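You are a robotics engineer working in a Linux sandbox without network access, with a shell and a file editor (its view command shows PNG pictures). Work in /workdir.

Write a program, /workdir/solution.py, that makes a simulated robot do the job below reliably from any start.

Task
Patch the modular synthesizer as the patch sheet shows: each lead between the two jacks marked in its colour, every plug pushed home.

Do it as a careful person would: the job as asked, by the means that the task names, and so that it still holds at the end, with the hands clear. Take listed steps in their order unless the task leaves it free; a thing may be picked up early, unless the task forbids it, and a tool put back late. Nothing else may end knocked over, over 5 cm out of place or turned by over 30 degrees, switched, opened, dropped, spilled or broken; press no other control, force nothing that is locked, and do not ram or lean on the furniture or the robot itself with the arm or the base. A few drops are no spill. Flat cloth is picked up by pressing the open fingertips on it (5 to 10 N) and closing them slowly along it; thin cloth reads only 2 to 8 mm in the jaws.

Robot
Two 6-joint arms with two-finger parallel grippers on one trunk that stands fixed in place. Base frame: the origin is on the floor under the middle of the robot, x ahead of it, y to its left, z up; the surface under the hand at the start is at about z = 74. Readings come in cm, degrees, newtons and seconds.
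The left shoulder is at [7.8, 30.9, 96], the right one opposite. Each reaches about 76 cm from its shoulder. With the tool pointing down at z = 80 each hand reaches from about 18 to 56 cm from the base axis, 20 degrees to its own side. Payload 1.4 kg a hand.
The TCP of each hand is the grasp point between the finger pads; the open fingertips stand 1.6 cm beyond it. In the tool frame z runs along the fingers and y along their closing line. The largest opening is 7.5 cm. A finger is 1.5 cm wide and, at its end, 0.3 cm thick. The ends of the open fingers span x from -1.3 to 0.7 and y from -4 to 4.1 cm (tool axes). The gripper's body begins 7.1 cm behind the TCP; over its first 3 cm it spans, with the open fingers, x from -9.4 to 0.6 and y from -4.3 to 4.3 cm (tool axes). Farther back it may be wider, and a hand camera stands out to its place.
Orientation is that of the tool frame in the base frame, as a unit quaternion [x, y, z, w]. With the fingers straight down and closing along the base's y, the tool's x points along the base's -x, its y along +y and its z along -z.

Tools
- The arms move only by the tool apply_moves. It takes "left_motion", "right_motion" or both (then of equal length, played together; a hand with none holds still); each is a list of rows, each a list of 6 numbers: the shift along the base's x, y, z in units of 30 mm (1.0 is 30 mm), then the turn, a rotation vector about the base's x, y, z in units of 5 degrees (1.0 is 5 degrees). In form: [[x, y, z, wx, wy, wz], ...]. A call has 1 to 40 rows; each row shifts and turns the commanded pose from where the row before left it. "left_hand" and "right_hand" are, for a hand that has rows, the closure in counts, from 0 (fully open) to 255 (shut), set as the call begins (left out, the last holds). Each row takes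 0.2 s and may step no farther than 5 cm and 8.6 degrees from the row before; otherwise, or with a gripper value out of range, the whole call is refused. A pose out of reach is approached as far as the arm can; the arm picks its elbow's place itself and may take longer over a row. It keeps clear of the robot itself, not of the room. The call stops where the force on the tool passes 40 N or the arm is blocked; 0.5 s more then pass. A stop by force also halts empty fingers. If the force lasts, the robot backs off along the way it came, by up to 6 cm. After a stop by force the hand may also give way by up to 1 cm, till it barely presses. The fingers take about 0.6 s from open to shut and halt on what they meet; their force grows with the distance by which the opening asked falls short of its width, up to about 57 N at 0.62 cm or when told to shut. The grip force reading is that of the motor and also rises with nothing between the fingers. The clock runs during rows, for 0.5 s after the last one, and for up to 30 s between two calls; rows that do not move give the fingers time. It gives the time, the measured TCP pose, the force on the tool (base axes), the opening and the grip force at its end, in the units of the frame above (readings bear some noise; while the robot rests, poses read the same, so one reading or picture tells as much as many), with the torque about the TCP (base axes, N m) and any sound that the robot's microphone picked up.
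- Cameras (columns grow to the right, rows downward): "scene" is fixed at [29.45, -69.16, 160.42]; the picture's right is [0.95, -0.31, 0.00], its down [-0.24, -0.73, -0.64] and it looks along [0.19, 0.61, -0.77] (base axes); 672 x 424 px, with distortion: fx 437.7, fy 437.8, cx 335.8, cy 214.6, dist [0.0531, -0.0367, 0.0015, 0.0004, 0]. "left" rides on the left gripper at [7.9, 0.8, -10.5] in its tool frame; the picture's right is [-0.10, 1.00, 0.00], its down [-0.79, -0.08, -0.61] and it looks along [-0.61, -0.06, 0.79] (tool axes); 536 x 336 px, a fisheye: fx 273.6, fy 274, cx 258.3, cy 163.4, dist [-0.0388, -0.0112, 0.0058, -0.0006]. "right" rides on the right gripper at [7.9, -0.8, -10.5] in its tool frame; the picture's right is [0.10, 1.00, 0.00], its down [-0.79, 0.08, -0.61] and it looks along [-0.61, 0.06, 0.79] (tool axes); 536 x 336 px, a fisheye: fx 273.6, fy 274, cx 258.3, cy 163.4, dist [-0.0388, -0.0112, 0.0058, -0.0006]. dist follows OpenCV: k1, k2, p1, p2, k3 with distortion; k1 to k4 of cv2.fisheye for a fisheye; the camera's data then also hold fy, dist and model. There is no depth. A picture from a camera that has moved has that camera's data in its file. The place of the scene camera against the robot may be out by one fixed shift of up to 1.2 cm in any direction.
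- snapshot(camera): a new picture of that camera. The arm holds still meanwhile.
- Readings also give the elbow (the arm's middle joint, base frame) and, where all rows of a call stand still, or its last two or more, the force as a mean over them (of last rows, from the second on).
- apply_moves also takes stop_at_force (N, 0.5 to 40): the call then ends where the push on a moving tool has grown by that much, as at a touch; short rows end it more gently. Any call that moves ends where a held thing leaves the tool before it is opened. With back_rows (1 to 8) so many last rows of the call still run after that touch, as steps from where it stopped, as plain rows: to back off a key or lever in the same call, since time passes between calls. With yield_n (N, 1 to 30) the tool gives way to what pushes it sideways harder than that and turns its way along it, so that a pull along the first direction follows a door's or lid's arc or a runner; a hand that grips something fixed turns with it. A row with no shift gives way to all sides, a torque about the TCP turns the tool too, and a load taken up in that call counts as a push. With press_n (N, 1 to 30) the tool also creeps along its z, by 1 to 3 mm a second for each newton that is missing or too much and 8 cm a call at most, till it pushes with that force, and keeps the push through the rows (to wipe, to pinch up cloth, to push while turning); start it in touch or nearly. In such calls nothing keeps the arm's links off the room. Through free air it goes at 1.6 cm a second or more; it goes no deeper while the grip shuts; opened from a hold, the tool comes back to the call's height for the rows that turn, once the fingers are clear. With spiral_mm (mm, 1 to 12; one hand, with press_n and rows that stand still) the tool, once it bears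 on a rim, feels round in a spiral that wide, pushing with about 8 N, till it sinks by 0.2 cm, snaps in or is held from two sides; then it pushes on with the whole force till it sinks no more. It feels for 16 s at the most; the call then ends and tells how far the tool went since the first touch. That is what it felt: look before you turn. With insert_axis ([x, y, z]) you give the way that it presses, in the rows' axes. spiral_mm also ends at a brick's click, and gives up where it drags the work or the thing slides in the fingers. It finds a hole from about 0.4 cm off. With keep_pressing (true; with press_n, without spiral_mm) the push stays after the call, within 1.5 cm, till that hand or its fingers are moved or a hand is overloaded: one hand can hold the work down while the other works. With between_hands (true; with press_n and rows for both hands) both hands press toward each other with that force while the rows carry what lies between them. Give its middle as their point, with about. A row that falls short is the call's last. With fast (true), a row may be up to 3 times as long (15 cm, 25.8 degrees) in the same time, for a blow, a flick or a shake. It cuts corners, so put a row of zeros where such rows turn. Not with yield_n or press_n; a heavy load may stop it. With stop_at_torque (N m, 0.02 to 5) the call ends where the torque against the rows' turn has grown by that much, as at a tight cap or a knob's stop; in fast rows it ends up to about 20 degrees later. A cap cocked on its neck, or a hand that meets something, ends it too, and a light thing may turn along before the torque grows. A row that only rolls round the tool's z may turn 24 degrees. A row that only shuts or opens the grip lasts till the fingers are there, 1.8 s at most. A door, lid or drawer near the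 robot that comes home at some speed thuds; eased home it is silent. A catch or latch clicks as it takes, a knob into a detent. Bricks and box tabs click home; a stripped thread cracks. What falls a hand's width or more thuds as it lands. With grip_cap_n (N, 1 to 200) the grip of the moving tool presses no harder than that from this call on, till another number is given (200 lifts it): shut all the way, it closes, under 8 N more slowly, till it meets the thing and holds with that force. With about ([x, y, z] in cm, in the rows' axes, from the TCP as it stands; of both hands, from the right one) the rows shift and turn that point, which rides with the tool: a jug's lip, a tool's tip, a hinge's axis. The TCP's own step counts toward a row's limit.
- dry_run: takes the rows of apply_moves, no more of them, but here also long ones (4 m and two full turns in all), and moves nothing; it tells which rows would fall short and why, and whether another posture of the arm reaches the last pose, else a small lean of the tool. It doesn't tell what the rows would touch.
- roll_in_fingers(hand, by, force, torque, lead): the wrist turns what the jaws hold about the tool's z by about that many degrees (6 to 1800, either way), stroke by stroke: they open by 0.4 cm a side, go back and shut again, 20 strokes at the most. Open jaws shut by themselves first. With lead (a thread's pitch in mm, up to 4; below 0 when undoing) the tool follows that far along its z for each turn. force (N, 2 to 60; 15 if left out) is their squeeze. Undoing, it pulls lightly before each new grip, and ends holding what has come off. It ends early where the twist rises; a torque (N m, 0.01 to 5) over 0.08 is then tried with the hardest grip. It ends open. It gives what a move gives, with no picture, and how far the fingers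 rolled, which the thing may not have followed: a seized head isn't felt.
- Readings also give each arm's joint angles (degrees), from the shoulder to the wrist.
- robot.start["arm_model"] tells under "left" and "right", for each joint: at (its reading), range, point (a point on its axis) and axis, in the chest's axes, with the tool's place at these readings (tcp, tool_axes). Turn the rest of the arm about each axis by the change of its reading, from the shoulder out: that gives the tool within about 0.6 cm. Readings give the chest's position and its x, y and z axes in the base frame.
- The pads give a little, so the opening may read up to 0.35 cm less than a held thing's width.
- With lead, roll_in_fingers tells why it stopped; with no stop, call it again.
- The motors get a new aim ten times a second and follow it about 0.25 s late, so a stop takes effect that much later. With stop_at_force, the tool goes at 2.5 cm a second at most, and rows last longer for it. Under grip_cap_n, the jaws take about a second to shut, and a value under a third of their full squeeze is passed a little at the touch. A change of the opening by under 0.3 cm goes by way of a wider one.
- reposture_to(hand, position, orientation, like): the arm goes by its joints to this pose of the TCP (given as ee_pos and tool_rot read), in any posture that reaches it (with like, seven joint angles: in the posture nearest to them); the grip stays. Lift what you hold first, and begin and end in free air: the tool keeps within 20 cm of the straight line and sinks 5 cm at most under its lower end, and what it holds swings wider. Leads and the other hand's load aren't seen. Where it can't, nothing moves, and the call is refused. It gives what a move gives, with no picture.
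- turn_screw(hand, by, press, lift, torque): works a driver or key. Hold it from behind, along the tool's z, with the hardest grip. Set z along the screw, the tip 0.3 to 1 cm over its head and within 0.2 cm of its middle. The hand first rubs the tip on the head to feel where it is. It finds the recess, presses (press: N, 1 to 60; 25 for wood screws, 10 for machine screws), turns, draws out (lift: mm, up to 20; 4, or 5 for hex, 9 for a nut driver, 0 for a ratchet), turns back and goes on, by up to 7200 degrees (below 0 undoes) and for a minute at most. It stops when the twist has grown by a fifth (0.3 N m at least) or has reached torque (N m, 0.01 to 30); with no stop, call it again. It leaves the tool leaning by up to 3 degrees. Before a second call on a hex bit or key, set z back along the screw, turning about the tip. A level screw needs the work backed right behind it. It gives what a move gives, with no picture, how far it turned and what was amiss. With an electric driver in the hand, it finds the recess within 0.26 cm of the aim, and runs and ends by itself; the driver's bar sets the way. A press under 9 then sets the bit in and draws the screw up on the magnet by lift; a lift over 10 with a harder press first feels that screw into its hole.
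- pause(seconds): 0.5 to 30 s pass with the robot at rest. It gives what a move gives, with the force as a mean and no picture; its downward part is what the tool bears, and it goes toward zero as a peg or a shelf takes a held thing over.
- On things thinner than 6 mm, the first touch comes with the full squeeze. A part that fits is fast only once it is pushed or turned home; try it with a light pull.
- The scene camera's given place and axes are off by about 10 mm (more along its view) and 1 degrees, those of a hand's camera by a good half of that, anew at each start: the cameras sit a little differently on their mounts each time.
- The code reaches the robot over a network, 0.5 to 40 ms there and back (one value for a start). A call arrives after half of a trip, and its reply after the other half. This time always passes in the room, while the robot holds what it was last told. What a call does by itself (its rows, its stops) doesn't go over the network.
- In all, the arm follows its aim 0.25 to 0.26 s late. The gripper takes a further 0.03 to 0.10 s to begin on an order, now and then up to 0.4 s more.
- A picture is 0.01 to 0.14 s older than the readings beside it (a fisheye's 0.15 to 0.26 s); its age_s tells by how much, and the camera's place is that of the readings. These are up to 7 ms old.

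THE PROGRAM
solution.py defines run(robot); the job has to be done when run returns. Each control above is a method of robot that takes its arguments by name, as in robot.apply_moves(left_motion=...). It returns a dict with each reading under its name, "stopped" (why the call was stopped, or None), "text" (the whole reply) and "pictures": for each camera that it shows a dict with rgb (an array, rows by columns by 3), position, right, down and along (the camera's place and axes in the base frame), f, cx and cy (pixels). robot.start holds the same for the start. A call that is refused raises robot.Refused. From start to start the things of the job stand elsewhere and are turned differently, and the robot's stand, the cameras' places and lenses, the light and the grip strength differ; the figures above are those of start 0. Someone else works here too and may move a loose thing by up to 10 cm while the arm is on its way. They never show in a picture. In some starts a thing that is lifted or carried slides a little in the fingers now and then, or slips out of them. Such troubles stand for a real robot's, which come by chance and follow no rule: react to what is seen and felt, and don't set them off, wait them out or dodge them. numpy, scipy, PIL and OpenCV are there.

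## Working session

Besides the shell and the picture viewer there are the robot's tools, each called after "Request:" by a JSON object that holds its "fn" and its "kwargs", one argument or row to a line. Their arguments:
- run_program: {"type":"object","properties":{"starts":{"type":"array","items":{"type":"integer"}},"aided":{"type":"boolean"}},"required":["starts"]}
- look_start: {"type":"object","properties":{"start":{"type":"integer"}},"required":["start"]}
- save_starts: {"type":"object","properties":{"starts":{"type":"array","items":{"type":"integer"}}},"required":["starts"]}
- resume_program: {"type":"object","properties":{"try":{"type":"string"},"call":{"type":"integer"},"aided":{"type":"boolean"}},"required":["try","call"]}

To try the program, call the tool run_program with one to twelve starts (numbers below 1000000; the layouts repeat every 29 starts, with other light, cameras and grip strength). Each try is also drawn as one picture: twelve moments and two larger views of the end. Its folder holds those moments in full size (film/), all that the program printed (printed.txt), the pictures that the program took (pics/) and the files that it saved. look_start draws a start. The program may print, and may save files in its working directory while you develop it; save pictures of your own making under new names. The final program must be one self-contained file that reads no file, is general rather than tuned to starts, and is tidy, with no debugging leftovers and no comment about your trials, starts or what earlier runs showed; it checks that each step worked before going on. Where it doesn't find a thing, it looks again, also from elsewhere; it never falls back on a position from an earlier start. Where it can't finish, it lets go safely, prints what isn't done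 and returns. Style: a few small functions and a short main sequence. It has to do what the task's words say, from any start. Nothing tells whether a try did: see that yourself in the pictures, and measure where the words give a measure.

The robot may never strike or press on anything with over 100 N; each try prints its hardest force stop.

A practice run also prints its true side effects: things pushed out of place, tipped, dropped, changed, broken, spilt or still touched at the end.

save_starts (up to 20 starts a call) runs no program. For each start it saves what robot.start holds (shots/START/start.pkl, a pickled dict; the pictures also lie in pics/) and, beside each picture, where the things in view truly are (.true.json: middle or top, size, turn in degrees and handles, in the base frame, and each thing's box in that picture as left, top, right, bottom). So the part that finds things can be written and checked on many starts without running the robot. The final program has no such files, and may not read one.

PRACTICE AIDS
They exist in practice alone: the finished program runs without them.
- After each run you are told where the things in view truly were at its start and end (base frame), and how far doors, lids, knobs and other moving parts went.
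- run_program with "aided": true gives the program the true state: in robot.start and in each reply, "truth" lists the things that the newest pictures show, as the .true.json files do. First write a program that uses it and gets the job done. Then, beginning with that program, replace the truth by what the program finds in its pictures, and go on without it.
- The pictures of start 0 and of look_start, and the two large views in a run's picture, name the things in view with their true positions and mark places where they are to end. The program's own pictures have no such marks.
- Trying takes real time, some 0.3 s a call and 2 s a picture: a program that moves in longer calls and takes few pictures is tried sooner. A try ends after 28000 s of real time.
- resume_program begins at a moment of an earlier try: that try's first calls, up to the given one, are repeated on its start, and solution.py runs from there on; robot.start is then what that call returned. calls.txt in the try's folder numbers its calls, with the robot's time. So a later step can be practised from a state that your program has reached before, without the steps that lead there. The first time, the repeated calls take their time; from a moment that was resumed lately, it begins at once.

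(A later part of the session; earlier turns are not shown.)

```bash
cd /workdir && cat src/7_job.py src/dbg.py build.py
```

```text
# ---------------------------------------------------------------- plugging in

def fit_held(view, colour, arm, grasp):
    """Fit the held plug, given the grasp that it was last thought to have.

    It is seen almost end-on, so many guesses are tried. One that has ridden up between the fingers is likely to point down.
    """
    def merit(fit):
        seen = inv(fit.pose) @ arm.pose
        tilt = np.degrees(np.arcsin(seen[0, 2])) - PICK_PITCH - 20 * np.clip(0.95 - seen[2, 3], 0, 0.7)
        return fit.closeness - 0.03 * abs(tilt) - 0.09 * min((seen - grasp)[0, 3] ** 2, 2)

    guesses = [arm.pose @ inv(CARRY_GRASP) @ shift((CARRY_GRASP - grasp)[0, 3] + along, 0, 0) @ turn(0, tilt, 0)
               for along, tilt in product((-0.9, 0, 0.9), (-7, -3, 0, 3, 6, 10, 14))]
    return max((fit_plug(view, colour, guess, spread(1, 0.08, 0.3, 0.5, 0.7, 1), 0.6, arm, pale=True) for guess in guesses), key=merit)


def watch_plug(bench, arm, colour, jack, roll, held=None):
    """See how the plug sits in the hand and where the jack's mouth is. What is hidden is taken to be as it last was."""
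    if not arm.holds_plug():
        raise Trouble(f"the {colour} plug has slipped out")
    view = bench.look(arm)
    plug, _, share, _ = fit_held(view, colour, arm, CARRY_GRASP if held is None else inv(held))
    grasp = inv(plug) @ arm.pose  #DBG
    dbg("held", share, view.located, arm.width, grasp[:3, 3], np.degrees(np.arcsin(grasp[0, [2, 1]])), "tip", apply(inv(socket(view.panel, jack, roll)) @ plug, (TIP, 0, 0)), v=view, tool=arm.pose, plug=plug, colour=colour, width=arm.width)  #DBG
    if held is None and (share < 0.3 or not view.located):
        raise Trouble(f"the {colour} plug and its jack are not in sight")
    return inv(arm.pose) @ plug if held is None or share > 0.6 else held, socket(view.panel, jack, roll)


def tip_in(mouth, arm, held):
    """Where the held plug's tip is in a jack: its depth, and how far off the axis it is either way."""
    return apply(inv(mouth) @ arm.pose @ held, (TIP, 0, 0))


def has_entered(tip, rim):
    """Whether a tip is in its jack, given how deep the rim seems to be."""
    return norm(tip[1:]) < 0.8 and tip[0] > max(rim + 0.5, 0.4) + 0.2 * ramp(norm(tip[1:]), 0.2, 0.4)


def feel_for_hole(arm, mouth, held):
    """Lean the tip on the jack's rim and stir it, steering it toward the middle, until it sinks."""
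    tip, lean = tip_in(mouth, arm, held), np.array([5.0, 0, 0])
    goal, sunk = arm.solve(shift(*mouth[:3, :3] @ ((tip[0] + 0.8, 0, 0) - tip)) @ arm.pose), tip[0] + 0.6
    for force in (2.5, 3.2, 4):
        lean += (0.5, *np.clip(-4 * tip[1:], -1.5, 1.5))
        stir = [lean + (0, force * np.cos(angle), force * np.sin(angle)) for angle in np.arange(8) * np.pi / 4] + [lean]
        arm.aim_at(*(goal + arm.bias + arm.spring(goal, mouth[:3, 3], mouth[:3, :3] @ push) for push in stir), pace=4)
        tip = tip_in(mouth, arm, held)
        dbg("stir", force, tip)  #DBG
        if tip[0] > sunk:
            return


def poise(bench, arm, mouth, held, depth):
    """The tool that holds a plug so far from its jack, leaning it no more than the knobs and the arm's reach demand."""
    for lean in range(0, 15, 2):
        tool, deeper = (seated(mouth, depth + further, lean) @ inv(held) for further in (0, 2))
        if bench.clearance(deeper, LOOSE, False) > 0.6 and arm.reaches(tool, deeper, margin=3):
            dbg("try" if depth > -2 else "poise", lean)  #DBG
            return tool
    raise Trouble("the hand cannot bring a plug to its jack")


def overhang(bench, jacks):
    """By how much the loop between two jacks reaches over the robot's plate."""
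    span = JACKS[jacks[0]] - JACKS[jacks[1]]
    return PLATE_EDGE + LOOP - norm(span) ** 2 / 80 - apply(bench.panel, JACKS[jacks].mean(0))[0]


def carry(bench, colour, arm, jack, roll):
    """Lift the held plug straight off the ground and take it to its jack.

    It goes in front of the knobs, so low as to drag its lead little, unless its loop has to be lifted over the plate's edge.
    """
    if not arm.holds_plug():
        raise Trouble("a plug sits badly in the hand")
    tool, lifted = poise(bench, arm, socket(bench.panel, jack, roll), inv(CARRY_GRASP), -5), shift(0, 0, 6) @ arm.pose
    height, back, short = 98 if JACKS[jack, 1] else 92.5, np.clip(apply(inv(bench.level), lifted[:3, 3])[0] - 1, 0, 12), 2
    if any(overhang(bench, [first, jack]) > 0 for first in bench.jacks_with(colour)):
        height, back, short = 103, 0, -2
    start, end = shift(-back, 0, 0) @ at_height(lifted, height - 2) @ turn(0, 10, 0), shift(-short, 0, 0) @ at_height(tool, height)
    arm.move(*straight(arm.pose, lifted, 3), start, *straight(start, end, 3), tool, pace=2.5)


def insert(bench, colour, arm, jack, roll):
    """Carry the plug over and guide its tip into the jack as far as it goes lightly. Gives the jack's mouth and the depth.

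    A miss tells how deep the rim seems to be. The aim is then varied, most in the way that the plug may tilt in the fingers.
    """
    carry(bench, colour, arm, jack, roll)
    held, mouth = watch_plug(bench, arm, colour, jack, roll)
    rim = 0.12 + 0.6 * max(-inv(held)[0, 3], 0)
    for aside in (shift(0, y, z) for y, z in ((0, 0), (0, 0.3), (0, -0.3), (0, 0), (0, 0.65), (0.3, 0.15), (-0.3, 0.15))):
        arm.move(poise(bench, arm, mouth @ aside, held, min(rim, 0) - 0.55), pace=1.5)
        held, mouth = watch_plug(bench, arm, colour, jack, roll, held)
        arm.trim(apply(held, (TIP, 0, 0)), mouth @ aside)
        for aim in (1.8, 2.5):
            with suppress(Stopped):
                arm.move(shift(*(aim - tip_in(mouth, arm, held)[0]) * mouth[:3, 0]) @ arm.pose, touch=0.8)
            held, mouth = watch_plug(bench, arm, colour, jack, roll, held)
            if tip_in(mouth, arm, held)[0] < aim - 0.35:
                break
        if not has_entered(tip_in(mouth @ aside, arm, held), rim):
            rim = min(rim, tip_in(mouth, arm, held)[0])
            with suppress(Stopped):
                feel_for_hole(arm, mouth @ aside, held)
            held, mouth = watch_plug(bench, arm, colour, jack, roll, held)
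        tip = tip_in(mouth @ aside, arm, held)
        if has_entered(tip, rim):
            return mouth, np.clip(tip[0], 1.1, 2)
        arm.move(shift(*(-3 - tip[0]) * mouth[:3, 0]) @ arm.pose, touch=1.5)
        if arm.stopped:
            arm.renew_aim()
    raise Trouble(f"the {colour} plug does not find its jack")


def push(arm, colour, mouth, depth):
    """Take a plug that stands in its jack more from behind, so that the hand clears the knobs, and push it."""
    arm.move(seated(mouth, depth) @ PUSH_GRASP, pace=1.5)
    dbg("regrip", difference(arm.pose @ inv(PUSH_GRASP), seated(mouth, depth)))  #DBG
    arm.grip(0)
    if not arm.holds_plug():
        raise Trouble(f"the {colour} plug did not stay in its jack")
    start, inward = arm.pose, mouth[:3, 0]
    for force in (12, 16, 20, 24, 27):
        gone, home = (arm.pose - start)[:3, 3] @ inward, arm.snapped
        arm.press(shift(*(gone + 0.6) * inward) @ start, mouth[:3, 3], force * inward)
        dbg("push", force, arm.snapped, difference(arm.pose @ inv(PUSH_GRASP), seated(mouth, depth)), arm.force, arm.width)  #DBG
        if home or arm.snapped and force >= 20:
            return


def release(arm):
    arm.aim_at(arm.joints, pace=3)
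    arm.grip(LOOSE)


def reach_for(bench, arm, jack, roll):
    """Bring the open fingers just in front of a plug that stands in a jack. Gives the jack's mouth as seen from there."""
    plug = seated(socket(bench.panel, jack, roll), 2)
    bench.take(arm).move(plug @ shift(-12, 0, 4) @ PUSH_GRASP, plug @ shift(-2, 0, 2.5) @ PUSH_GRASP, pace=2.5, opening=LOOSE)
    view = bench.look(arm)
    dbg("reach_for", view.located, v=view)  #DBG
    return socket(view.panel, jack, roll)


def withdraw(arm):
    """Draw the open fingers off a plug in the panel, and upward off its lead."""
    plug = arm.pose @ inv(PUSH_GRASP)
    arm.move(plug @ shift(-2, 0, 2) @ PUSH_GRASP, plug @ shift(-13, 0, 4) @ PUSH_GRASP, pace=2.5)
    if arm.stopped:
        arm.renew_aim()


def push_home(arm, colour, mouth, depth):
    """Push a plug, with a fresh grip each time, until it is heard to snap in."""
    for _ in range(4):
        if not arm.snapped:
            push(arm, colour, mouth, depth)
            release(arm)
        depth = 1.9
    if not arm.snapped:
        raise Trouble(f"the {colour} plug does not snap home")


def raise_loop(bench, first, last):
    """If a lead's loop would hang onto the robot's plate, twist its last plug in the jack so that the loop stands up."""
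    span, over = JACKS[first] - JACKS[last], overhang(bench, [first, last])
    if over < 0:
        return
    crowded = any(norm(JACKS[jack] - JACKS[last] - 2.9 * np.sign(span)) < 1 for jack in bench.plugged)
    rolls = np.sign(span[0]) * (np.arange(-20, 21, 10) if crowded else np.arange(-10, 51, 10))
    options = [(arm, [roll for roll in rolls if arm.reaches(seated(socket(bench.panel, last, roll), HOME) @ PUSH_GRASP)])
               for arm in (bench.busy, *bench.arms)]
    arm, rolls = max(options, key=lambda option: len(option[1]))
    if len(rolls) < 3:
        raise Trouble("a loop cannot be raised off the robot's plate")
    twist = (55 if JACKS[last, 1] else 95) + 10 * over
    mouth = reach_for(bench, arm, last, rolls[0])
    stroke = [seated(mouth, HOME) @ turn(roll - rolls[0], 0, 0) @ PUSH_GRASP for roll in rolls]
    dbg("twist", arm.side, rolls, twist)  #DBG
    way_back = stroke[:1]
    while twist > 15:
        poses = stroke[:round(twist / 10) + 1]
        arm.move(*way_back, pace=1.5)
        arm.grip(0)
        arm.move(*poses[1:], touch=1.5)
        dbg("  twisted", arm.width, difference(arm.pose, poses[-1]), arm.force)  #DBG
        arm.press(poses[-1], mouth[:3, 3], 16 * mouth[:3, 0])
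        release(arm)
        twist, way_back = twist - 10 * (len(poses) - 1), poses[::-1]
    withdraw(arm)


# ---------------------------------------------------------------- the job

def recover(bench):
    """After a step has failed, lay back any plug that is in the hand, and draw the hand away."""
    arm = bench.busy
    if arm.holds_plug(by_barrel=False) and arm.picked_at is not None:
        with suppress(Trouble, arm.robot.Refused):
            back_off(arm)
            lay_down(arm, shift(0, 0, 0.3) @ arm.picked_at)
    arm.picked_at, opening = None, max(LOOSE, arm.width + 0.6)
    for _ in range(3):
        with suppress(Trouble, arm.robot.Refused):
            arm.grip(opening)
            back_off(arm)
            return


def plug_in(bench, colour, routes):
    """Get one end of a lead home: a loose plug while a jack is free, else one that stands in its jack."""
    free = [route for route in routes if route[1] not in bench.plugged]
    route = fetch(bench, colour, free) if free else min(routes, key=lambda route: abs(route[2]))
    if route is None:
        return
    arm, jack, _ = route
    arm.snapped = False
    mouth, depth = insert(bench, colour, *route) if free else (reach_for(bench, *route), 1.9)
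    bench.plugged[jack], bench.tried, arm.picked_at = colour, [], None
    try:
        release(arm)
        push_home(arm, colour, mouth, depth)
    finally:
        if arm.snapped:
            bench.home.append(jack)
            dbg("HOME", colour, jack)  #DBG
    withdraw(arm)


def patch_lead(bench, colour, jacks):
    """Plug in both ends of a lead. Whenever a step fails, begin again from what is seen."""
    routes = [(arm, jack, roll_at(bench, arm, jack)) for arm in bench.arms for jack in jacks]
    bench.tried, bench.failed = [], None
    for _ in range(9):
        try:
            if bench.failed:
                check_plugs(bench)
            open_routes = [(arm, jack, roll) for arm, jack, roll in routes if roll is not None and jack not in bench.home]
            if not open_routes:
                if all(jack in bench.home for jack in jacks):
                    raise_loop(bench, *sorted(jacks, key=bench.home.index))
                return
            plug_in(bench, colour, open_routes)
            bench.failed = None
        except Lost as trouble:
            print(trouble)
            dbg("TROUBLE", trouble)  #DBG
            return
        except (Trouble, bench.busy.robot.Refused) as trouble:
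            print(trouble)
            dbg("TROUBLE", trouble)  #DBG
            bench.failed, bench.troubles = bench.busy, bench.troubles + 1
            if bench.troubles > 20:
                raise Hopeless("too many steps have failed") from trouble
            recover(bench)


def check_plugs(bench):
    """Look over the panel, and forget any plug that is no longer in its jack."""
    views = [view for view in (bench.look_at(7, aside) for aside in (7, -7)) if view]
    if not any(view.located for view in views):
        survey(bench, bench.busy)
        return
    for view in views: dbg("final", v=view)  #DBG
    for jack, colour in list(bench.plugged.items()):
        scores = [centre_plug(view, view.tint(colour, slack=4), seated(socket(view.panel, jack, 0), HOME), 0.3)[1] for view in views]
        dbg("  seen", colour, jack, np.array(scores))  #DBG
        if max(scores) < 0.2:
            dbg("CHECK", colour, jack, "gone")  #DBG
            del bench.plugged[jack]
            bench.home = [other for other in bench.home if other != jack]


def unfinished(bench, patch):
    """The leads that are not home at both ends. Those for the lower row come first, and then those that lie nearest."""
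    inner = {colour: abs(bench.aside(places[0])) for colour, places in bench.places.items()}
    return sorted((colour for colour, jacks in patch.items() if set(jacks) - set(bench.home)),
                  key=lambda colour: (JACKS[patch[colour], 1].min(), inner.get(colour, 99)))


def run(robot):
    bench, patch = Bench(robot), {}
    try:
        survey(bench, bench.left)
        patch = read_patch(bench)
        survey(bench, bench.right)
        find_leads(bench)
        for _ in range(3):
            for colour in unfinished(bench, patch):
                patch_lead(bench, colour, patch[colour])
            check_plugs(bench)
            if not unfinished(bench, patch):
                break
    except (Hopeless, Trouble, robot.Refused) as trouble:
        print(trouble)
        recover(bench)
    with suppress(Trouble, robot.Refused):
        bench.park(bench.busy)
    left_over = unfinished(bench, patch) if patch else ["all"]
    print(f"Not patched: {', '.join(left_over)}" if left_over else "Every lead is patched and home.")


# ---- development logging and replay
import pickle as _pk, time as _tm, glob as _gl, os as _os, traceback as _tb
_LOG = []; _OUT = [None]; _N = [0]; _REC = []; _WAY = {}
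REPLAY = eval(_os.environ.get('REPLAY', 'None'))
def dbg(*a, **keep):
    f = lambda x: np.array2string(np.asarray(x), precision=2, suppress_small=True, max_line_width=200) if isinstance(x, np.ndarray) else ('%.2f' % x if isinstance(x, (float, np.floating)) else str(x))
    print('[%d]' % _N[0], *map(f, a), file=_OUT[0], flush=True)
    if keep:
        _LOG.append((a[0], _N[0], {k: (dict(pose=v.pose, call=v.pic.get('call', 0), cam=v.pic.get('cam')) if isinstance(v, View) else v) for k, v in keep.items()}))
_vi = View.__init__
def _vinit(self, picture, *a, **k):
    _vi(self, picture, *a, **k); self.pic = picture
View.__init__ = _vinit
def _slim(r):
    return {**r, 'pictures': {c: {**p, 'rgb': cv2.imencode('.png', np.asarray(p['rgb'], np.uint8))[1]} for c, p in r['pictures'].items()}}
def _full(r):
    return {**r, 'pictures': {c: {**p, 'rgb': cv2.imdecode(p['rgb'], 1)} for c, p in r['pictures'].items()}}
def load_run(d):
    return _pk.load(open(d + '/log.pkl', 'rb')), _pk.load(open(d + '/rec.pkl', 'rb'))
def view_of(rec, v):
    return View(_full(rec[v['call']][2])['pictures'][v['cam']], v['pose'])
class EndOfReplay(BaseException): pass
class _Rec:
    def __init__(s, r):
        s._r = r; s._old = _pk.load(open(REPLAY[0] + '/rec.pkl', 'rb'))[:REPLAY[1] + 1] if REPLAY else []
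        s.start = _full(s._old[0][2]) if REPLAY else r.start; s.Refused = r.Refused if r else ValueError
        for c, p in s.start['pictures'].items(): p.update(call=0, cam=c)
        _REC.append(('start', {}, _slim(s.start))); s._warned = False
    def __getattr__(s, k):
        def call(**kw):
            _N[0] += 1
            if _N[0] < len(s._old):
                ok, okw, r = s._old[_N[0]]; r = _full(r)
                same = ok == k and okw.keys() == kw.keys() and all(np.shape(okw[x]) == np.shape(kw[x]) and (okw[x] == kw[x] or np.allclose(okw[x], kw[x], atol=.02)) for x in kw)
                if not same and not s._warned: dbg('  !! REPLAY DIVERGES', k, ok); s._warned = True
                if ok != k: raise EndOfReplay()
            elif s._r is None: raise EndOfReplay()
            else: r = getattr(s._r, k)(**kw)
            for c, p in r['pictures'].items(): p.update(call=_N[0], cam=c)
            _REC.append((k, kw, _slim(r)))
            extra = [l for l in r['text'].split('\n') if not l.startswith(('left_', 'right_', 'clock', 'chest', 'left joints', 'right joints', 'taken', 'stops so far'))]
            if extra or r.get('stopped'): dbg('  !!', k, r.get('stopped'), extra)
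            if r.get('truth'): _LOG.append(('truth', _N[0], r['truth']))
            return r
        return call
if 'run' in globals():
    _run = run
    def run(robot):
        _OUT[0] = open('dbg.txt', 'w'); t = _tm.time()
        try: _run(_Rec(robot))
        finally:
            print('real time %.0f s, cpu %.0f s' % (_tm.time() - t, _tm.process_time())); _pk.dump(_LOG, open('log.pkl', 'wb')); _pk.dump(_REC, open('rec.pkl', 'wb'))
"""build.py [dev|final|extra.py] [run_dir call]"""
import glob,sys
src=''.join(open(f).read() for f in sorted(glob.glob('/workdir/src/[0-9]*.py')))
mode=sys.argv[1] if len(sys.argv)>1 else 'dev'
dbg=open('/workdir/src/dbg.py').read()
open('/workdir/core.py','w').write(src+dbg)
if len(sys.argv)>2: dbg=dbg.replace("REPLAY = eval(_os.environ.get('REPLAY', 'None'))","REPLAY = ('/workdir/%s', %s)"%(sys.argv[2],sys.argv[3]))
if mode=='final': open('/workdir/solution.py','w').write(''.join(l for l in src.splitlines(True) if not l.rstrip().endswith('#DBG')).rstrip()+'\n')
elif mode=='dev': open('/workdir/solution.py','w').write(src+dbg)
else: open('/workdir/solution.py','w').write(src+open(mode).read()+dbg)
```

Request:
{"fn": "run_program", "kwargs": {
  "starts": [24,41,104,94,202,210,213,228,230,223,229,205],
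  "aided": true
}}

```text
start 24: the program ran to its end; ended at 774 s after 411 calls; force stops 0; side effects: none; picture: runs/032_start24/film.png
truly, at the start (base frame, cm): red patch lead middle [31.5, 49.0, 75.2]; red plug middle [46.1, 51.1, 75.6], turned -90.0 degrees; red plug middle [46.1, 46.9, 75.6], turned -90.0 degrees; blue patch lead middle [31.0, -11.4, 75.2]; blue plug middle [45.5, -8.7, 75.6], turned -88.0 degrees; blue plug middle [45.7, -12.9, 75.6], turned -88.0 degrees; yellow patch lead middle [31.5, 40.6, 75.2]; yellow plug middle [46.1, 42.7, 75.6], turned -90.0 degrees; yellow plug middle [46.1, 38.5, 75.6], turned -90.0 degrees; green patch lead middle [31.5, 57.4, 75.2]; green plug middle [46.1, 59.5, 75.6], turned -90.0 degrees; green plug middle [46.1, 55.3, 75.6], turned -90.0 degrees; purple patch lead middle [31.8, -28.2, 75.2]; purple plug middle [46.3, -25.5, 75.6], turned -88.0 degrees; purple plug middle [46.4, -29.6, 75.6], turned -88.0 degrees; orange patch lead middle [31.4, -19.8, 75.2]
truly, at the end (base frame, cm): red patch lead middle [28.7, 28.5, 88.0]; red plug middle [40.3, 25.9, 83.4], turned -34.0 degrees; red plug middle [40.4, 31.7, 83.4], turned -82.0 degrees; blue patch lead middle [30.4, 18.7, 88.3]; blue plug middle [40.2, 8.6, 83.4], turned -98.0 degrees; blue plug middle [40.4, 28.8, 83.4], turned -133.0 degrees; yellow patch lead middle [25.2, 18.3, 86.8]; yellow plug middle [36.5, 14.4, 80.7], turned 62.0 degrees; yellow plug middle [36.5, 23.1, 80.7], turned -85.0 degrees; green patch lead middle [28.4, 17.0, 88.9]; green plug middle [40.2, 14.3, 83.4], turned -87.0 degrees; green plug middle [40.3, 17.2, 83.4], turned -93.0 degrees; purple patch lead middle [25.0, 7.3, 86.6];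 purple plug middle [36.4, 2.8, 80.7], turned -93.0 degrees; purple plug middle [36.4, 11.5, 80.7], turned 141.0 degrees; orange patch lead middle [28.4, 3.2, 88.3]
Every lead is patched and home.
real time 1026 s, cpu 82 s

start 41: the program ran to its end; ended at 710 s after 378 calls; force stops 0; side effects: none; picture: runs/032_start41/film.png
truly, at the start (base frame, cm): red patch lead middle [36.5, 54.0, 75.2]; red plug middle [51.1, 56.1, 75.6], turned -90.0 degrees; red plug middle [51.1, 51.9, 75.6], turned -90.0 degrees; blue patch lead middle [35.5, -5.6, 75.2]; blue plug middle [50.2, -3.7, 75.6], turned -91.0 degrees; blue plug middle [50.1, -7.9, 75.6], turned -91.0 degrees; yellow patch lead middle [36.5, 45.6, 75.2]; yellow plug middle [51.1, 47.7, 75.6], turned -90.0 degrees; yellow plug middle [51.1, 43.5, 75.6], turned -90.0 degrees; green patch lead middle [36.5, 62.4, 75.2]; green plug middle [51.1, 64.5, 75.6], turned -90.0 degrees; green plug middle [51.1, 60.3, 75.6], turned -90.0 degrees; purple patch lead middle [35.3, -22.4, 75.2]; purple plug middle [49.9, -20.5, 75.6], turned -91.0 degrees; purple plug middle [49.8, -24.7, 75.6], turned -91.0 degrees; orange patch lead middle [35.4, -14.0, 75.2]
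truly, at the end (base frame, cm): red patch lead middle [38.0, 32.4, 88.9]; red plug middle [49.9, 30.1, 83.4], turned -33.0 degrees; red plug middle [49.5, 35.8, 83.4], turned -87.0 degrees; blue patch lead middle [40.6, 22.0, 88.6]; blue plug middle [51.1, 12.7, 83.4], turned -60.0 degrees; blue plug middle [49.7, 32.9, 83.4], turned -123.0 degrees; yellow patch lead middle [35.1, 21.8, 86.2]; yellow plug middle [46.9, 18.2, 80.7], turned -50.0 degrees; yellow plug middle [46.4, 26.9, 80.7], turned -94.0 degrees; green patch lead middle [38.9, 21.3, 88.9]; green plug middle [50.7, 18.5, 83.4], turned -46.0 degrees; green plug middle [50.5, 21.4, 83.4], turned -62.0 degrees; purple patch lead middle [35.9, 10.5, 85.2]; purple plug middle [47.7, 6.7, 80.7], turned -115.0 degrees; purple plug middle [47.1, 15.3, 80.7], turned -170.0 degrees; orange patch lead middle [39.7, 5.7, 88.8]
Every lead is patched and home.
real time 868 s, cpu 80 s

start 104: the program ran to its end; ended at 745 s after 398 calls; force stops 0; side effects: none; picture: runs/032_start104/film.png
truly, at the start (base frame, cm): red patch lead middle [37.7, 48.8, 75.2]; red plug middle [52.3, 51.0, 75.6], turned -89.0 degrees; red plug middle [52.3, 46.9, 75.6], turned -89.0 degrees; blue patch lead middle [34.6, -10.8, 75.2]; blue plug middle [49.2, -8.5, 75.6], turned -89.0 degrees; blue plug middle [49.3, -12.7, 75.6], turned -89.0 degrees; yellow patch lead middle [37.8, 40.4, 75.2]; yellow plug middle [52.4, 42.6, 75.6], turned -89.0 degrees; yellow plug middle [52.4, 38.4, 75.6], turned -89.0 degrees; green patch lead middle [37.6, 57.2, 75.2]; green plug middle [52.2, 59.4, 75.6], turned -89.0 degrees; green plug middle [52.3, 55.3, 75.6], turned -89.0 degrees; purple patch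 lead middle [34.9, -27.6, 75.2]; purple plug middle [49.4, -25.3, 75.6], turned -89.0 degrees; purple plug middle [49.5, -29.5, 75.6], turned -89.0 degrees; orange patch lead middle [34.7, -19.2, 75.2]
truly, at the end (base frame, cm): red patch lead middle [38.7, 25.9, 88.3]; red plug middle [50.7, 24.7, 83.4], turned -20.0 degrees; red plug middle [50.1, 30.4, 83.4], turned -77.0 degrees; blue patch lead middle [41.7, 16.3, 87.8]; blue plug middle [52.5, 7.4, 83.4], turned -67.0 degrees; blue plug middle [50.3, 27.5, 83.4], turned -101.0 degrees; yellow patch lead middle [36.2, 15.8, 85.6]; yellow plug middle [48.1, 12.8, 80.7], turned -53.0 degrees; yellow plug middle [47.2, 21.4, 80.7], turned -81.0 degrees; green patch lead middle [39.8, 13.9, 88.2]; green plug middle [51.9, 13.1, 83.4], turned -48.0 degrees; green plug middle [51.6, 16.0, 83.4], turned -58.0 degrees; purple patch lead middle [37.4, 4.8, 85.5]; purple plug middle [49.3, 1.2, 80.7], turned -114.0 degrees; purple plug middle [48.4, 9.8, 80.7], turned -122.0 degrees; orange patch lead middle [41.5, 0.5, 87.8]
Every lead is patched and home.
real time 958 s, cpu 87 s

start 94: the program ran to its end; ended at 981 s after 506 calls; force stops 1, the hardest at 40 N; side effects: none; picture: runs/032_start94/film.png
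truly, at the start (base frame, cm): red patch lead middle [36.5, 54.0, 75.2]; red plug middle [51.1, 56.1, 75.6], turned -90.0 degrees; red plug middle [51.1, 51.9, 75.6], turned -90.0 degrees; blue patch lead middle [35.6, -5.6, 75.2]; blue plug middle [50.2, -3.6, 75.6], turned -90.0 degrees; blue plug middle [50.2, -7.8, 75.6], turned -90.0 degrees; yellow patch lead middle [36.5, 45.6, 75.2]; yellow plug middle [51.1, 47.7, 75.6], turned -90.0 degrees; yellow plug middle [51.1, 43.5, 75.6], turned -90.0 degrees; green patch lead middle [36.5, 62.4, 75.2]; green plug middle [51.1, 64.5, 75.6], turned -90.0 degrees; green plug middle [51.1, 60.3, 75.6], turned -90.0 degrees; purple patch lead middle [35.5, -22.4, 75.2]; purple plug middle [50.1, -20.4, 75.6], turned -90.0 degrees; purple plug middle [50.1, -24.6, 75.6], turned -90.0 degrees; orange patch lead middle [35.5, -14.0, 75.2]
truly, at the end (base frame, cm): red patch lead middle [40.2, 33.6, 89.0]; red plug middle [51.9, 30.8, 83.4], turned -41.0 degrees; red plug middle [52.1, 36.5, 83.4], turned -87.0 degrees; blue patch lead middle [42.1, 23.1, 88.7]; blue plug middle [51.2, 13.4, 83.4], turned -83.0 degrees; blue plug middle [52.0, 33.6, 83.4], turned -132.0 degrees; yellow patch lead middle [37.1, 24.6, 82.1]; yellow plug middle [47.6, 19.3, 80.7], turned -70.0 degrees; yellow plug middle [48.0, 28.0, 80.7], turned -92.0 degrees; green patch lead middle [40.0, 22.7, 90.1]; green plug middle [51.4, 19.2, 83.4], turned -87.0 degrees; green plug middle [51.5, 22.1, 83.4], turned -84.0 degrees; purple patch lead middle [39.3, 16.7, 88.0]; purple plug middle [47.5, 16.4, 80.7], turned -40.0 degrees; purple plug middle [47.2, 7.8, 80.7], turned -109.0 degrees; orange patch lead middle [39.2, 7.4, 88.5]
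the purple plug did not stay in its jack
the fingers missed the blue plug
Every lead is patched and home.
real time 1217 s, cpu 110 s

start 202: the program ran to its end; ended at 798 s after 402 calls; force stops 0; side effects: none; picture: runs/032_start202/film.png
truly, at the start (base frame, cm): red patch lead middle [32.0, 60.2, 75.2]; red plug middle [46.8, 61.1, 75.6], turned -95.0 degrees; red plug middle [46.4, 56.9, 75.6], turned -95.0 degrees; blue patch lead middle [33.4, -0.3, 75.2]; blue plug middle [48.1, 0.8, 75.6], turned -94.0 degrees; blue plug middle [47.8, -3.4, 75.6], turned -94.0 degrees; yellow patch lead middle [31.4, 51.8, 75.2]; yellow plug middle [46.1, 52.7, 75.6], turned -95.0 degrees; yellow plug middle [45.8, 48.5, 75.6], turned -95.0 degrees; green patch lead middle [32.7, 68.5, 75.2]; green plug middle [47.4, 69.5, 75.6], turned -95.0 degrees; green plug middle [47.1, 65.3, 75.6], turned -95.0 degrees; purple patch lead middle [32.3, -17.1, 75.2]; purple plug middle [47.0, -16.0, 75.6], turned -94.0 degrees; purple plug middle [46.7, -20.2, 75.6], turned -94.0 degrees; orange patch lead middle [32.8, -8.7, 75.2]
truly, at the end (base frame, cm): red patch lead middle [30.7, 38.3, 88.4]; red plug middle [42.4, 35.4, 83.4], turned -39.0 degrees; red plug middle [42.6, 41.2, 83.4], turned -93.0 degrees; blue patch lead middle [32.3, 28.4, 88.2]; blue plug middle [41.9, 18.1, 83.4], turned -101.0 degrees; blue plug middle [42.5, 38.3, 83.4], turned -130.0 degrees; yellow patch lead middle [27.0, 28.0, 86.2]; yellow plug middle [38.3, 23.9, 80.7], turned 46.0 degrees; yellow plug middle [38.6, 32.6, 80.7], turned -90.0 degrees; green patch lead middle [30.4, 27.1, 88.5]; green plug middle [42.1, 23.8, 83.4], turned -83.0 degrees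; green plug middle [42.2, 26.7, 83.4], turned -88.0 degrees; purple patch lead middle [26.8, 17.5, 86.9]; purple plug middle [38.0, 12.4, 80.7], turned -101.0 degrees; purple plug middle [38.3, 21.0, 80.7], turned 122.0 degrees; orange patch lead middle [30.0, 12.9, 88.1]
Every lead is patched and home.
real time 959 s, cpu 81 s

start 210: the program ran to its end; ended at 2089 s after 986 calls; force stops 4, the hardest at 47 N; side effects: none; picture: runs/032_start210/film.png
truly, at the start (base frame, cm): red patch lead middle [36.5, 54.0, 75.2]; red plug middle [51.1, 56.1, 75.6], turned -90.0 degrees; red plug middle [51.1, 51.9, 75.6], turned -90.0 degrees; blue patch lead middle [35.6, -5.6, 75.2]; blue plug middle [50.2, -3.6, 75.6], turned -90.0 degrees; blue plug middle [50.2, -7.8, 75.6], turned -90.0 degrees; yellow patch lead middle [36.5, 45.6, 75.2]; yellow plug middle [51.1, 47.7, 75.6], turned -90.0 degrees; yellow plug middle [51.1, 43.5, 75.6], turned -90.0 degrees; green patch lead middle [36.5, 62.4, 75.2]; green plug middle [51.1, 64.5, 75.6], turned -90.0 degrees; green plug middle [51.1, 60.3, 75.6], turned -90.0 degrees; purple patch lead middle [35.5, -22.4, 75.2]; purple plug middle [50.1, -20.4, 75.6], turned -90.0 degrees; purple plug middle [50.1, -24.6, 75.6], turned -90.0 degrees; orange patch lead middle [35.5, -14.0, 75.2]
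truly, at the end (base frame, cm): red patch lead middle [39.9, 29.1, 84.9]; red plug middle [50.8, 29.3, 83.4], turned -39.0 degrees; red plug middle [49.5, 35.0, 85.0], turned -38.0 degrees; blue patch lead middle [40.9, 21.9, 87.5]; blue plug middle [50.8, 11.9, 83.4], turned -66.0 degrees; blue plug middle [50.8, 32.1, 83.4], turned -110.0 degrees; yellow patch lead middle [39.4, 20.7, 79.0]; yellow plug middle [47.1, 17.7, 80.7], turned -50.0 degrees; yellow plug middle [47.1, 26.3, 80.7], turned -87.0 degrees; green patch lead middle [42.7, 17.3, 82.3]; green plug middle [50.8, 17.7, 83.4], turned -78.0 degrees; green plug middle [50.8, 20.5, 83.4], turned -81.0 degrees; purple patch lead middle [36.3, 7.9, 78.4]; purple plug middle [41.9, 22.4, 74.7], turned 166.0 degrees; purple plug middle [47.1, 6.1, 80.7], turned 77.0 degrees; orange patch lead middle [39.6, 7.4, 85.0]
the purple plug did not stay in its jack
the fingers missed the purple plug
the purple plug is not where it was
the purple plug is not where it was
the purple plug is not where it was
no loose purple plug is to be seen
the blue plug is not where it was
the blue plug is not where it was
the blue plug is not where it was
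no loose blue plug is to be seen
the hand cannot bring a plug to its jack
a plug sits badly in the hand
the fingers missed the purple plug
the fingers missed the purple plug
the left arm stopped short
no hand gets at a plug
no loose purple plug is to be seen
the left arm stopped short
the purple plug is not where it was
the purple plug is not where it was
the purple plug is not where it was
no loose purple plug is to be seen
Not patched: purple
real time 2200 s, cpu 289 s

start 213: the program ran to its end; ended at 808 s after 438 calls; force stops 0; side effects: none; picture: runs/032_start213/film.png
truly, at the start (base frame, cm): red patch lead middle [40.2, 28.0, 75.2]; red plug middle [54.8, 30.4, 75.6], turned -89.0 degrees; red plug middle [54.9, 26.2, 75.6], turned -89.0 degrees; blue patch lead middle [43.3, -31.8, 75.2]; blue plug middle [58.0, -33.4, 75.6], turned -88.0 degrees; yellow patch lead middle [40.4, 19.6, 75.2]; yellow plug middle [54.9, 22.0, 75.6], turned -89.0 degrees; yellow plug middle [55.0, 17.8, 75.6], turned -89.0 degrees; green patch lead middle [40.0, 36.4, 75.2]; green plug middle [54.6, 38.8, 75.6], turned -89.0 degrees; green plug middle [54.7, 34.6, 75.6], turned -89.0 degrees; purple patch lead middle [44.0, -48.6, 75.2]; purple plug middle [58.5, -46.0, 75.6], turned -88.0 degrees; purple plug middle [58.6, -50.2, 75.6], turned -88.0 degrees; orange patch lead middle [43.6, -40.2, 75.2]; orange plug middle [58.2, -37.6, 75.6], turned -88.0 degrees
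truly, at the end (base frame, cm): red patch lead middle [39.1, 6.0, 87.5]; red plug middle [50.8, 4.5, 83.4], turned 3.0 degrees; red plug middle [50.6, 10.2, 83.4], turned -73.0 degrees; blue patch lead middle [41.3, -3.1, 88.0]; blue plug middle [51.4, -12.9, 83.4], turned -120.0 degrees; blue plug middle [50.7, 7.3, 83.4], turned -159.0 degrees; yellow patch lead middle [35.8, -3.2, 85.8]; yellow plug middle [47.4, -7.3, 80.7], turned -58.0 degrees; yellow plug middle [47.1, 1.4, 80.7], turned -83.0 degrees; green patch lead middle [39.3, -5.8, 87.5]; green plug middle [51.2, -7.1, 83.4], turned -43.0 degrees; green plug middle [51.1, -4.2, 83.4], turned -57.0 degrees; purple patch lead middle [36.2, -14.8, 86.0]; purple plug middle [47.8, -18.9, 80.7], turned -94.0 degrees; purple plug middle [47.5, -10.2, 80.7], turned -140.0 degrees; orange patch lead middle [39.9, -18.2, 87.9]
Every lead is patched and home.
real time 1081 s, cpu 98 s

start 228: the program ran to its end; ended at 925 s after 478 calls; force stops 0; side effects: none; picture: runs/032_start228/film.png
truly, at the start (base frame, cm): red patch lead middle [36.5, 44.0, 75.2]; red plug middle [51.1, 46.1, 75.6], turned -90.0 degrees; red plug middle [51.1, 41.9, 75.6], turned -90.0 degrees; blue patch lead middle [36.5, -15.6, 75.2]; blue plug middle [51.1, -13.5, 75.6], turned -90.0 degrees; blue plug middle [51.1, -17.7, 75.6], turned -90.0 degrees; yellow patch lead middle [36.5, 35.6, 75.2]; yellow plug middle [51.1, 37.7, 75.6], turned -90.0 degrees; yellow plug middle [51.1, 33.5, 75.6], turned -90.0 degrees; green patch lead middle [36.5, 52.4, 75.2]; green plug middle [51.1, 54.5, 75.6], turned -90.0 degrees; green plug middle [51.1, 50.3, 75.6], turned -90.0 degrees; purple patch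 lead middle [36.5, -32.4, 75.2]; purple plug middle [51.1, -30.3, 75.6], turned -90.0 degrees; purple plug middle [51.1, -34.5, 75.6], turned -90.0 degrees; orange patch lead middle [36.5, -24.0, 75.2]
truly, at the end (base frame, cm): red patch lead middle [38.9, 20.8, 88.2]; red plug middle [50.9, 19.7, 83.4], turned -4.0 degrees; red plug middle [50.2, 25.4, 83.4], turned -80.0 degrees; blue patch lead middle [42.1, 11.1, 88.0]; blue plug middle [53.2, 2.5, 83.4], turned -59.0 degrees; blue plug middle [50.5, 22.6, 83.4], turned -87.0 degrees; yellow patch lead middle [36.7, 10.4, 85.8]; yellow plug middle [48.7, 7.7, 80.7], turned -37.0 degrees; yellow plug middle [47.5, 16.3, 80.7], turned -81.0 degrees; green patch lead middle [40.3, 8.4, 88.0]; green plug middle [52.4, 8.2, 83.4], turned -39.0 degrees; green plug middle [52.0, 11.1, 83.4], turned -56.0 degrees; purple patch lead middle [52.4, 3.5, 86.5]; purple plug middle [50.2, -3.8, 80.7], turned -116.0 degrees; purple plug middle [49.1, 4.8, 80.7], turned -150.0 degrees; orange patch lead middle [42.3, -3.6, 87.5]
Every lead is patched and home.
real time 1221 s, cpu 108 s

start 230: the program ran to its end; ended at 755 s after 377 calls; force stops 0; side effects: none; picture: runs/032_start230/film.png
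truly, at the start (base frame, cm): red patch lead middle [31.5, 59.0, 75.2]; red plug middle [46.1, 61.1, 75.6], turned -90.0 degrees; red plug middle [46.1, 56.9, 75.6], turned -90.0 degrees; blue patch lead middle [30.9, -1.8, 75.2]; blue plug middle [45.5, 0.2, 75.6], turned -90.0 degrees; blue plug middle [45.5, -4.0, 75.6], turned -90.0 degrees; yellow patch lead middle [31.5, 50.6, 75.2]; yellow plug middle [46.1, 52.7, 75.6], turned -90.0 degrees; yellow plug middle [46.1, 48.5, 75.6], turned -90.0 degrees; green patch lead middle [31.5, 67.4, 75.2]; green plug middle [46.1, 69.5, 75.6], turned -90.0 degrees; green plug middle [46.1, 65.3, 75.6], turned -90.0 degrees; purple patch lead middle [30.8, -18.6, 75.2]; purple plug middle [45.4, -16.6, 75.6], turned -90.0 degrees; purple plug middle [45.4, -20.8, 75.6], turned -90.0 degrees; orange patch lead middle [30.8, -10.2, 75.2]
truly, at the end (base frame, cm): red patch lead middle [37.5, 39.0, 89.1]; red plug middle [49.0, 35.4, 83.4], turned -41.0 degrees; red plug middle [49.4, 41.1, 83.4], turned -92.0 degrees; blue patch lead middle [38.6, 28.7, 88.6]; blue plug middle [47.7, 18.0, 83.5], turned -93.0 degrees; blue plug middle [49.2, 38.2, 83.4], turned -136.0 degrees; yellow patch lead middle [33.3, 29.3, 86.4]; yellow plug middle [44.4, 24.0, 80.7], turned -110.0 degrees; yellow plug middle [45.0, 32.7, 80.7], turned -94.0 degrees; green patch lead middle [36.4, 26.5, 89.4]; green plug middle [48.2, 23.8, 83.4], turned -53.0 degrees; green plug middle [48.4, 26.7, 83.4], turned -79.0 degrees; purple patch lead middle [32.4, 17.6, 86.1]; purple plug middle [43.6, 12.5, 80.7], turned -85.0 degrees; purple plug middle [44.2, 21.1, 80.7], turned -135.0 degrees; orange patch lead middle [35.6, 12.9, 88.6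]
truly, parts that move: lfo rate knob turns from -135 (shut) to 135 (open) degrees: -0 at the start, -0 to -0 on the way, -0 at the end; oscillator tune knob turns from -135 (shut) to 135 (open) degrees: -0 at the start, -0 to -0 on the way, -0 at the end; filter peak knob turns from -135 (shut) to 135 (open) degrees: 0 at the start, 0 to 0 on the way, 0 at the end; keys glide knob turns from -135 (shut) to 135 (open) degrees: -0 at the start, -0 to -0 on the way, -0 at the end; amplifier gain knob turns from -135 (shut) to 135 (open) degrees: 0 at the start, 0 to 0 on the way, 0 at the end
Every lead is patched and home.
real time 916 s, cpu 86 s

start 223: the program ran to its end; ended at 725 s after 378 calls; force stops 0; side effects: none; picture: runs/032_start223/film.png
truly, at the start (base frame, cm): red patch lead middle [36.9, 54.0, 75.2]; red plug middle [51.5, 56.1, 75.6], turned -90.0 degrees; red plug middle [51.5, 51.9, 75.6], turned -90.0 degrees; blue patch lead middle [36.5, -5.6, 75.2]; blue plug middle [51.1, -3.5, 75.6], turned -90.0 degrees; blue plug middle [51.1, -7.7, 75.6], turned -90.0 degrees; yellow patch lead middle [36.9, 45.6, 75.2]; yellow plug middle [51.5, 47.7, 75.6], turned -90.0 degrees; yellow plug middle [51.5, 43.5, 75.6], turned -90.0 degrees; green patch lead middle [36.9, 62.4, 75.2]; green plug middle [51.5, 64.5, 75.6], turned -90.0 degrees; green plug middle [51.5, 60.3, 75.6], turned -90.0 degrees; purple patch lead middle [36.5, -22.4, 75.2]; purple plug middle [51.1, -20.3, 75.6], turned -90.0 degrees; purple plug middle [51.1, -24.5, 75.6], turned -90.0 degrees; orange patch lead middle [36.5, -14.0, 75.2]
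truly, at the end (base frame, cm): red patch lead middle [36.9, 30.6, 88.0]; red plug middle [48.8, 29.6, 83.4], turned -17.0 degrees; red plug middle [48.1, 35.3, 83.4], turned -75.0 degrees; blue patch lead middle [40.0, 21.0, 88.0]; blue plug middle [51.0, 12.3, 83.4], turned -73.0 degrees; blue plug middle [48.5, 32.4, 83.4], turned -109.0 degrees; yellow patch lead middle [34.6, 20.5, 85.8]; yellow plug middle [46.5, 17.6, 80.7], turned -59.0 degrees; yellow plug middle [45.5, 26.2, 80.7], turned -85.0 degrees; green patch lead middle [38.2, 18.9, 88.3]; green plug middle [50.3, 18.0, 83.4], turned -51.0 degrees; green plug middle [49.9, 21.0, 83.4], turned -69.0 degrees; purple patch lead middle [36.0, 9.4, 85.7]; purple plug middle [48.0, 6.1, 80.7], turned -113.0 degrees; purple plug middle [46.9, 14.7, 80.8], turned -131.0 degrees; orange patch lead middle [40.1, 5.1, 88.4]
Every lead is patched and home.
real time 936 s, cpu 80 s

start 229: the program ran to its end; ended at 734 s after 402 calls; force stops 0; side effects: none; picture: runs/032_start229/film.png
truly, at the start (base frame, cm): red patch lead middle [36.5, 44.0, 75.2]; red plug middle [51.1, 46.1, 75.6], turned -90.0 degrees; red plug middle [51.1, 41.9, 75.6], turned -90.0 degrees; blue patch lead middle [36.0, -17.1, 75.2]; blue plug middle [50.5, -14.4, 75.6], turned -87.0 degrees; blue plug middle [50.7, -18.6, 75.6], turned -87.0 degrees; yellow patch lead middle [36.5, 35.6, 75.2]; yellow plug middle [51.1, 37.7, 75.6], turned -90.0 degrees; yellow plug middle [51.1, 33.5, 75.6], turned -90.0 degrees; green patch lead middle [36.5, 52.4, 75.2]; green plug middle [51.1, 54.5, 75.6], turned -90.0 degrees; green plug middle [51.1, 50.3, 75.6], turned -90.0 degrees; purple patch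 lead middle [36.8, -33.9, 75.2]; purple plug middle [51.2, -31.2, 75.6], turned -87.0 degrees; purple plug middle [51.4, -35.4, 75.6], turned -87.0 degrees; orange patch lead middle [36.4, -25.5, 75.2]
truly, at the end (base frame, cm): red patch lead middle [38.5, 23.6, 88.4]; red plug middle [50.1, 20.0, 83.4], turned -55.0 degrees; red plug middle [50.3, 25.8, 83.4], turned -87.0 degrees; blue patch lead middle [40.1, 12.5, 87.9]; blue plug middle [49.4, 2.6, 83.4], turned -126.0 degrees; blue plug middle [50.2, 22.9, 83.4], turned -99.0 degrees; yellow patch lead middle [34.8, 13.8, 84.0]; yellow plug middle [45.8, 8.6, 80.7], turned -92.0 degrees; yellow plug middle [46.2, 17.2, 80.7], turned -90.0 degrees; green patch lead middle [37.8, 11.1, 88.4]; green plug middle [49.6, 8.4, 83.4], turned -29.0 degrees; green plug middle [49.7, 11.3, 83.4], turned -57.0 degrees; purple patch lead middle [37.0, 7.1, 85.9]; purple plug middle [45.4, -3.0, 80.7], turned -116.0 degrees; purple plug middle [45.8, 5.6, 80.7], turned -176.0 degrees; orange patch lead middle [37.5, -2.0, 87.5]
Every lead is patched and home.
real time 971 s, cpu 83 s

start 205: the program ran to its end; ended at 1209 s after 599 calls; force stops 0; side effects: none; picture: runs/032_start205/film.png
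truly, at the start (base frame, cm): red patch lead middle [28.2, 48.4, 75.2]; red plug middle [42.7, 51.1, 75.6], turned -88.0 degrees; red plug middle [42.9, 46.9, 75.6], turned -88.0 degrees; blue patch lead middle [26.8, -12.9, 75.2]; blue plug middle [41.1, -9.3, 75.6], turned -84.0 degrees; blue plug middle [41.5, -13.5, 75.6], turned -84.0 degrees; yellow patch lead middle [28.5, 40.0, 75.2]; yellow plug middle [43.0, 42.7, 75.6], turned -88.0 degrees; yellow plug middle [43.2, 38.5, 75.6], turned -88.0 degrees; green patch lead middle [27.9, 56.8, 75.2]; green plug middle [42.4, 59.5, 75.6], turned -88.0 degrees; green plug middle [42.6, 55.3, 75.6], turned -88.0 degrees; purple patch lead middle [28.4, -29.6, 75.2]; purple plug middle [42.8, -26.1, 75.6], turned -84.0 degrees; purple plug middle [43.2, -30.2, 75.6], turned -84.0 degrees; orange patch lead middle [27.6, -21.3, 75.2]
truly, at the end (base frame, cm): red patch lead middle [22.7, 27.0, 88.6]; red plug middle [34.2, 24.7, 83.4], turned 66.0 degrees; red plug middle [34.4, 30.4, 83.4], turned -91.0 degrees; blue patch lead middle [24.0, 18.0, 88.5]; blue plug middle [33.3, 7.3, 83.4], turned -102.0 degrees; blue plug middle [34.3, 27.5, 83.4], turned 156.0 degrees; yellow patch lead middle [18.8, 18.0, 87.2]; yellow plug middle [29.8, 13.3, 80.7], turned 77.0 degrees; yellow plug middle [30.2, 21.9, 80.7], turned -85.0 degrees; green patch lead middle [22.3, 17.1, 89.9]; green plug middle [33.6, 13.1, 83.4], turned 34.0 degrees; green plug middle [33.7, 16.0, 83.4], turned -91.0 degrees; purple patch lead middle [18.5, 6.7, 87.9]; purple plug middle [29.3, 1.7, 80.7], turned -96.0 degrees; purple plug middle [29.7, 10.3, 80.7], turned 62.0 degrees; orange patch lead middle [21.5, 2.6, 88.8]
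the left arm stopped short
the left arm stopped short
the left arm stopped short
the green plug is not where it was
the green plug is not where it was
the green plug is not where it was
no loose green plug is to be seen
Every lead is patched and home.
real time 1740 s, cpu 135 s
```

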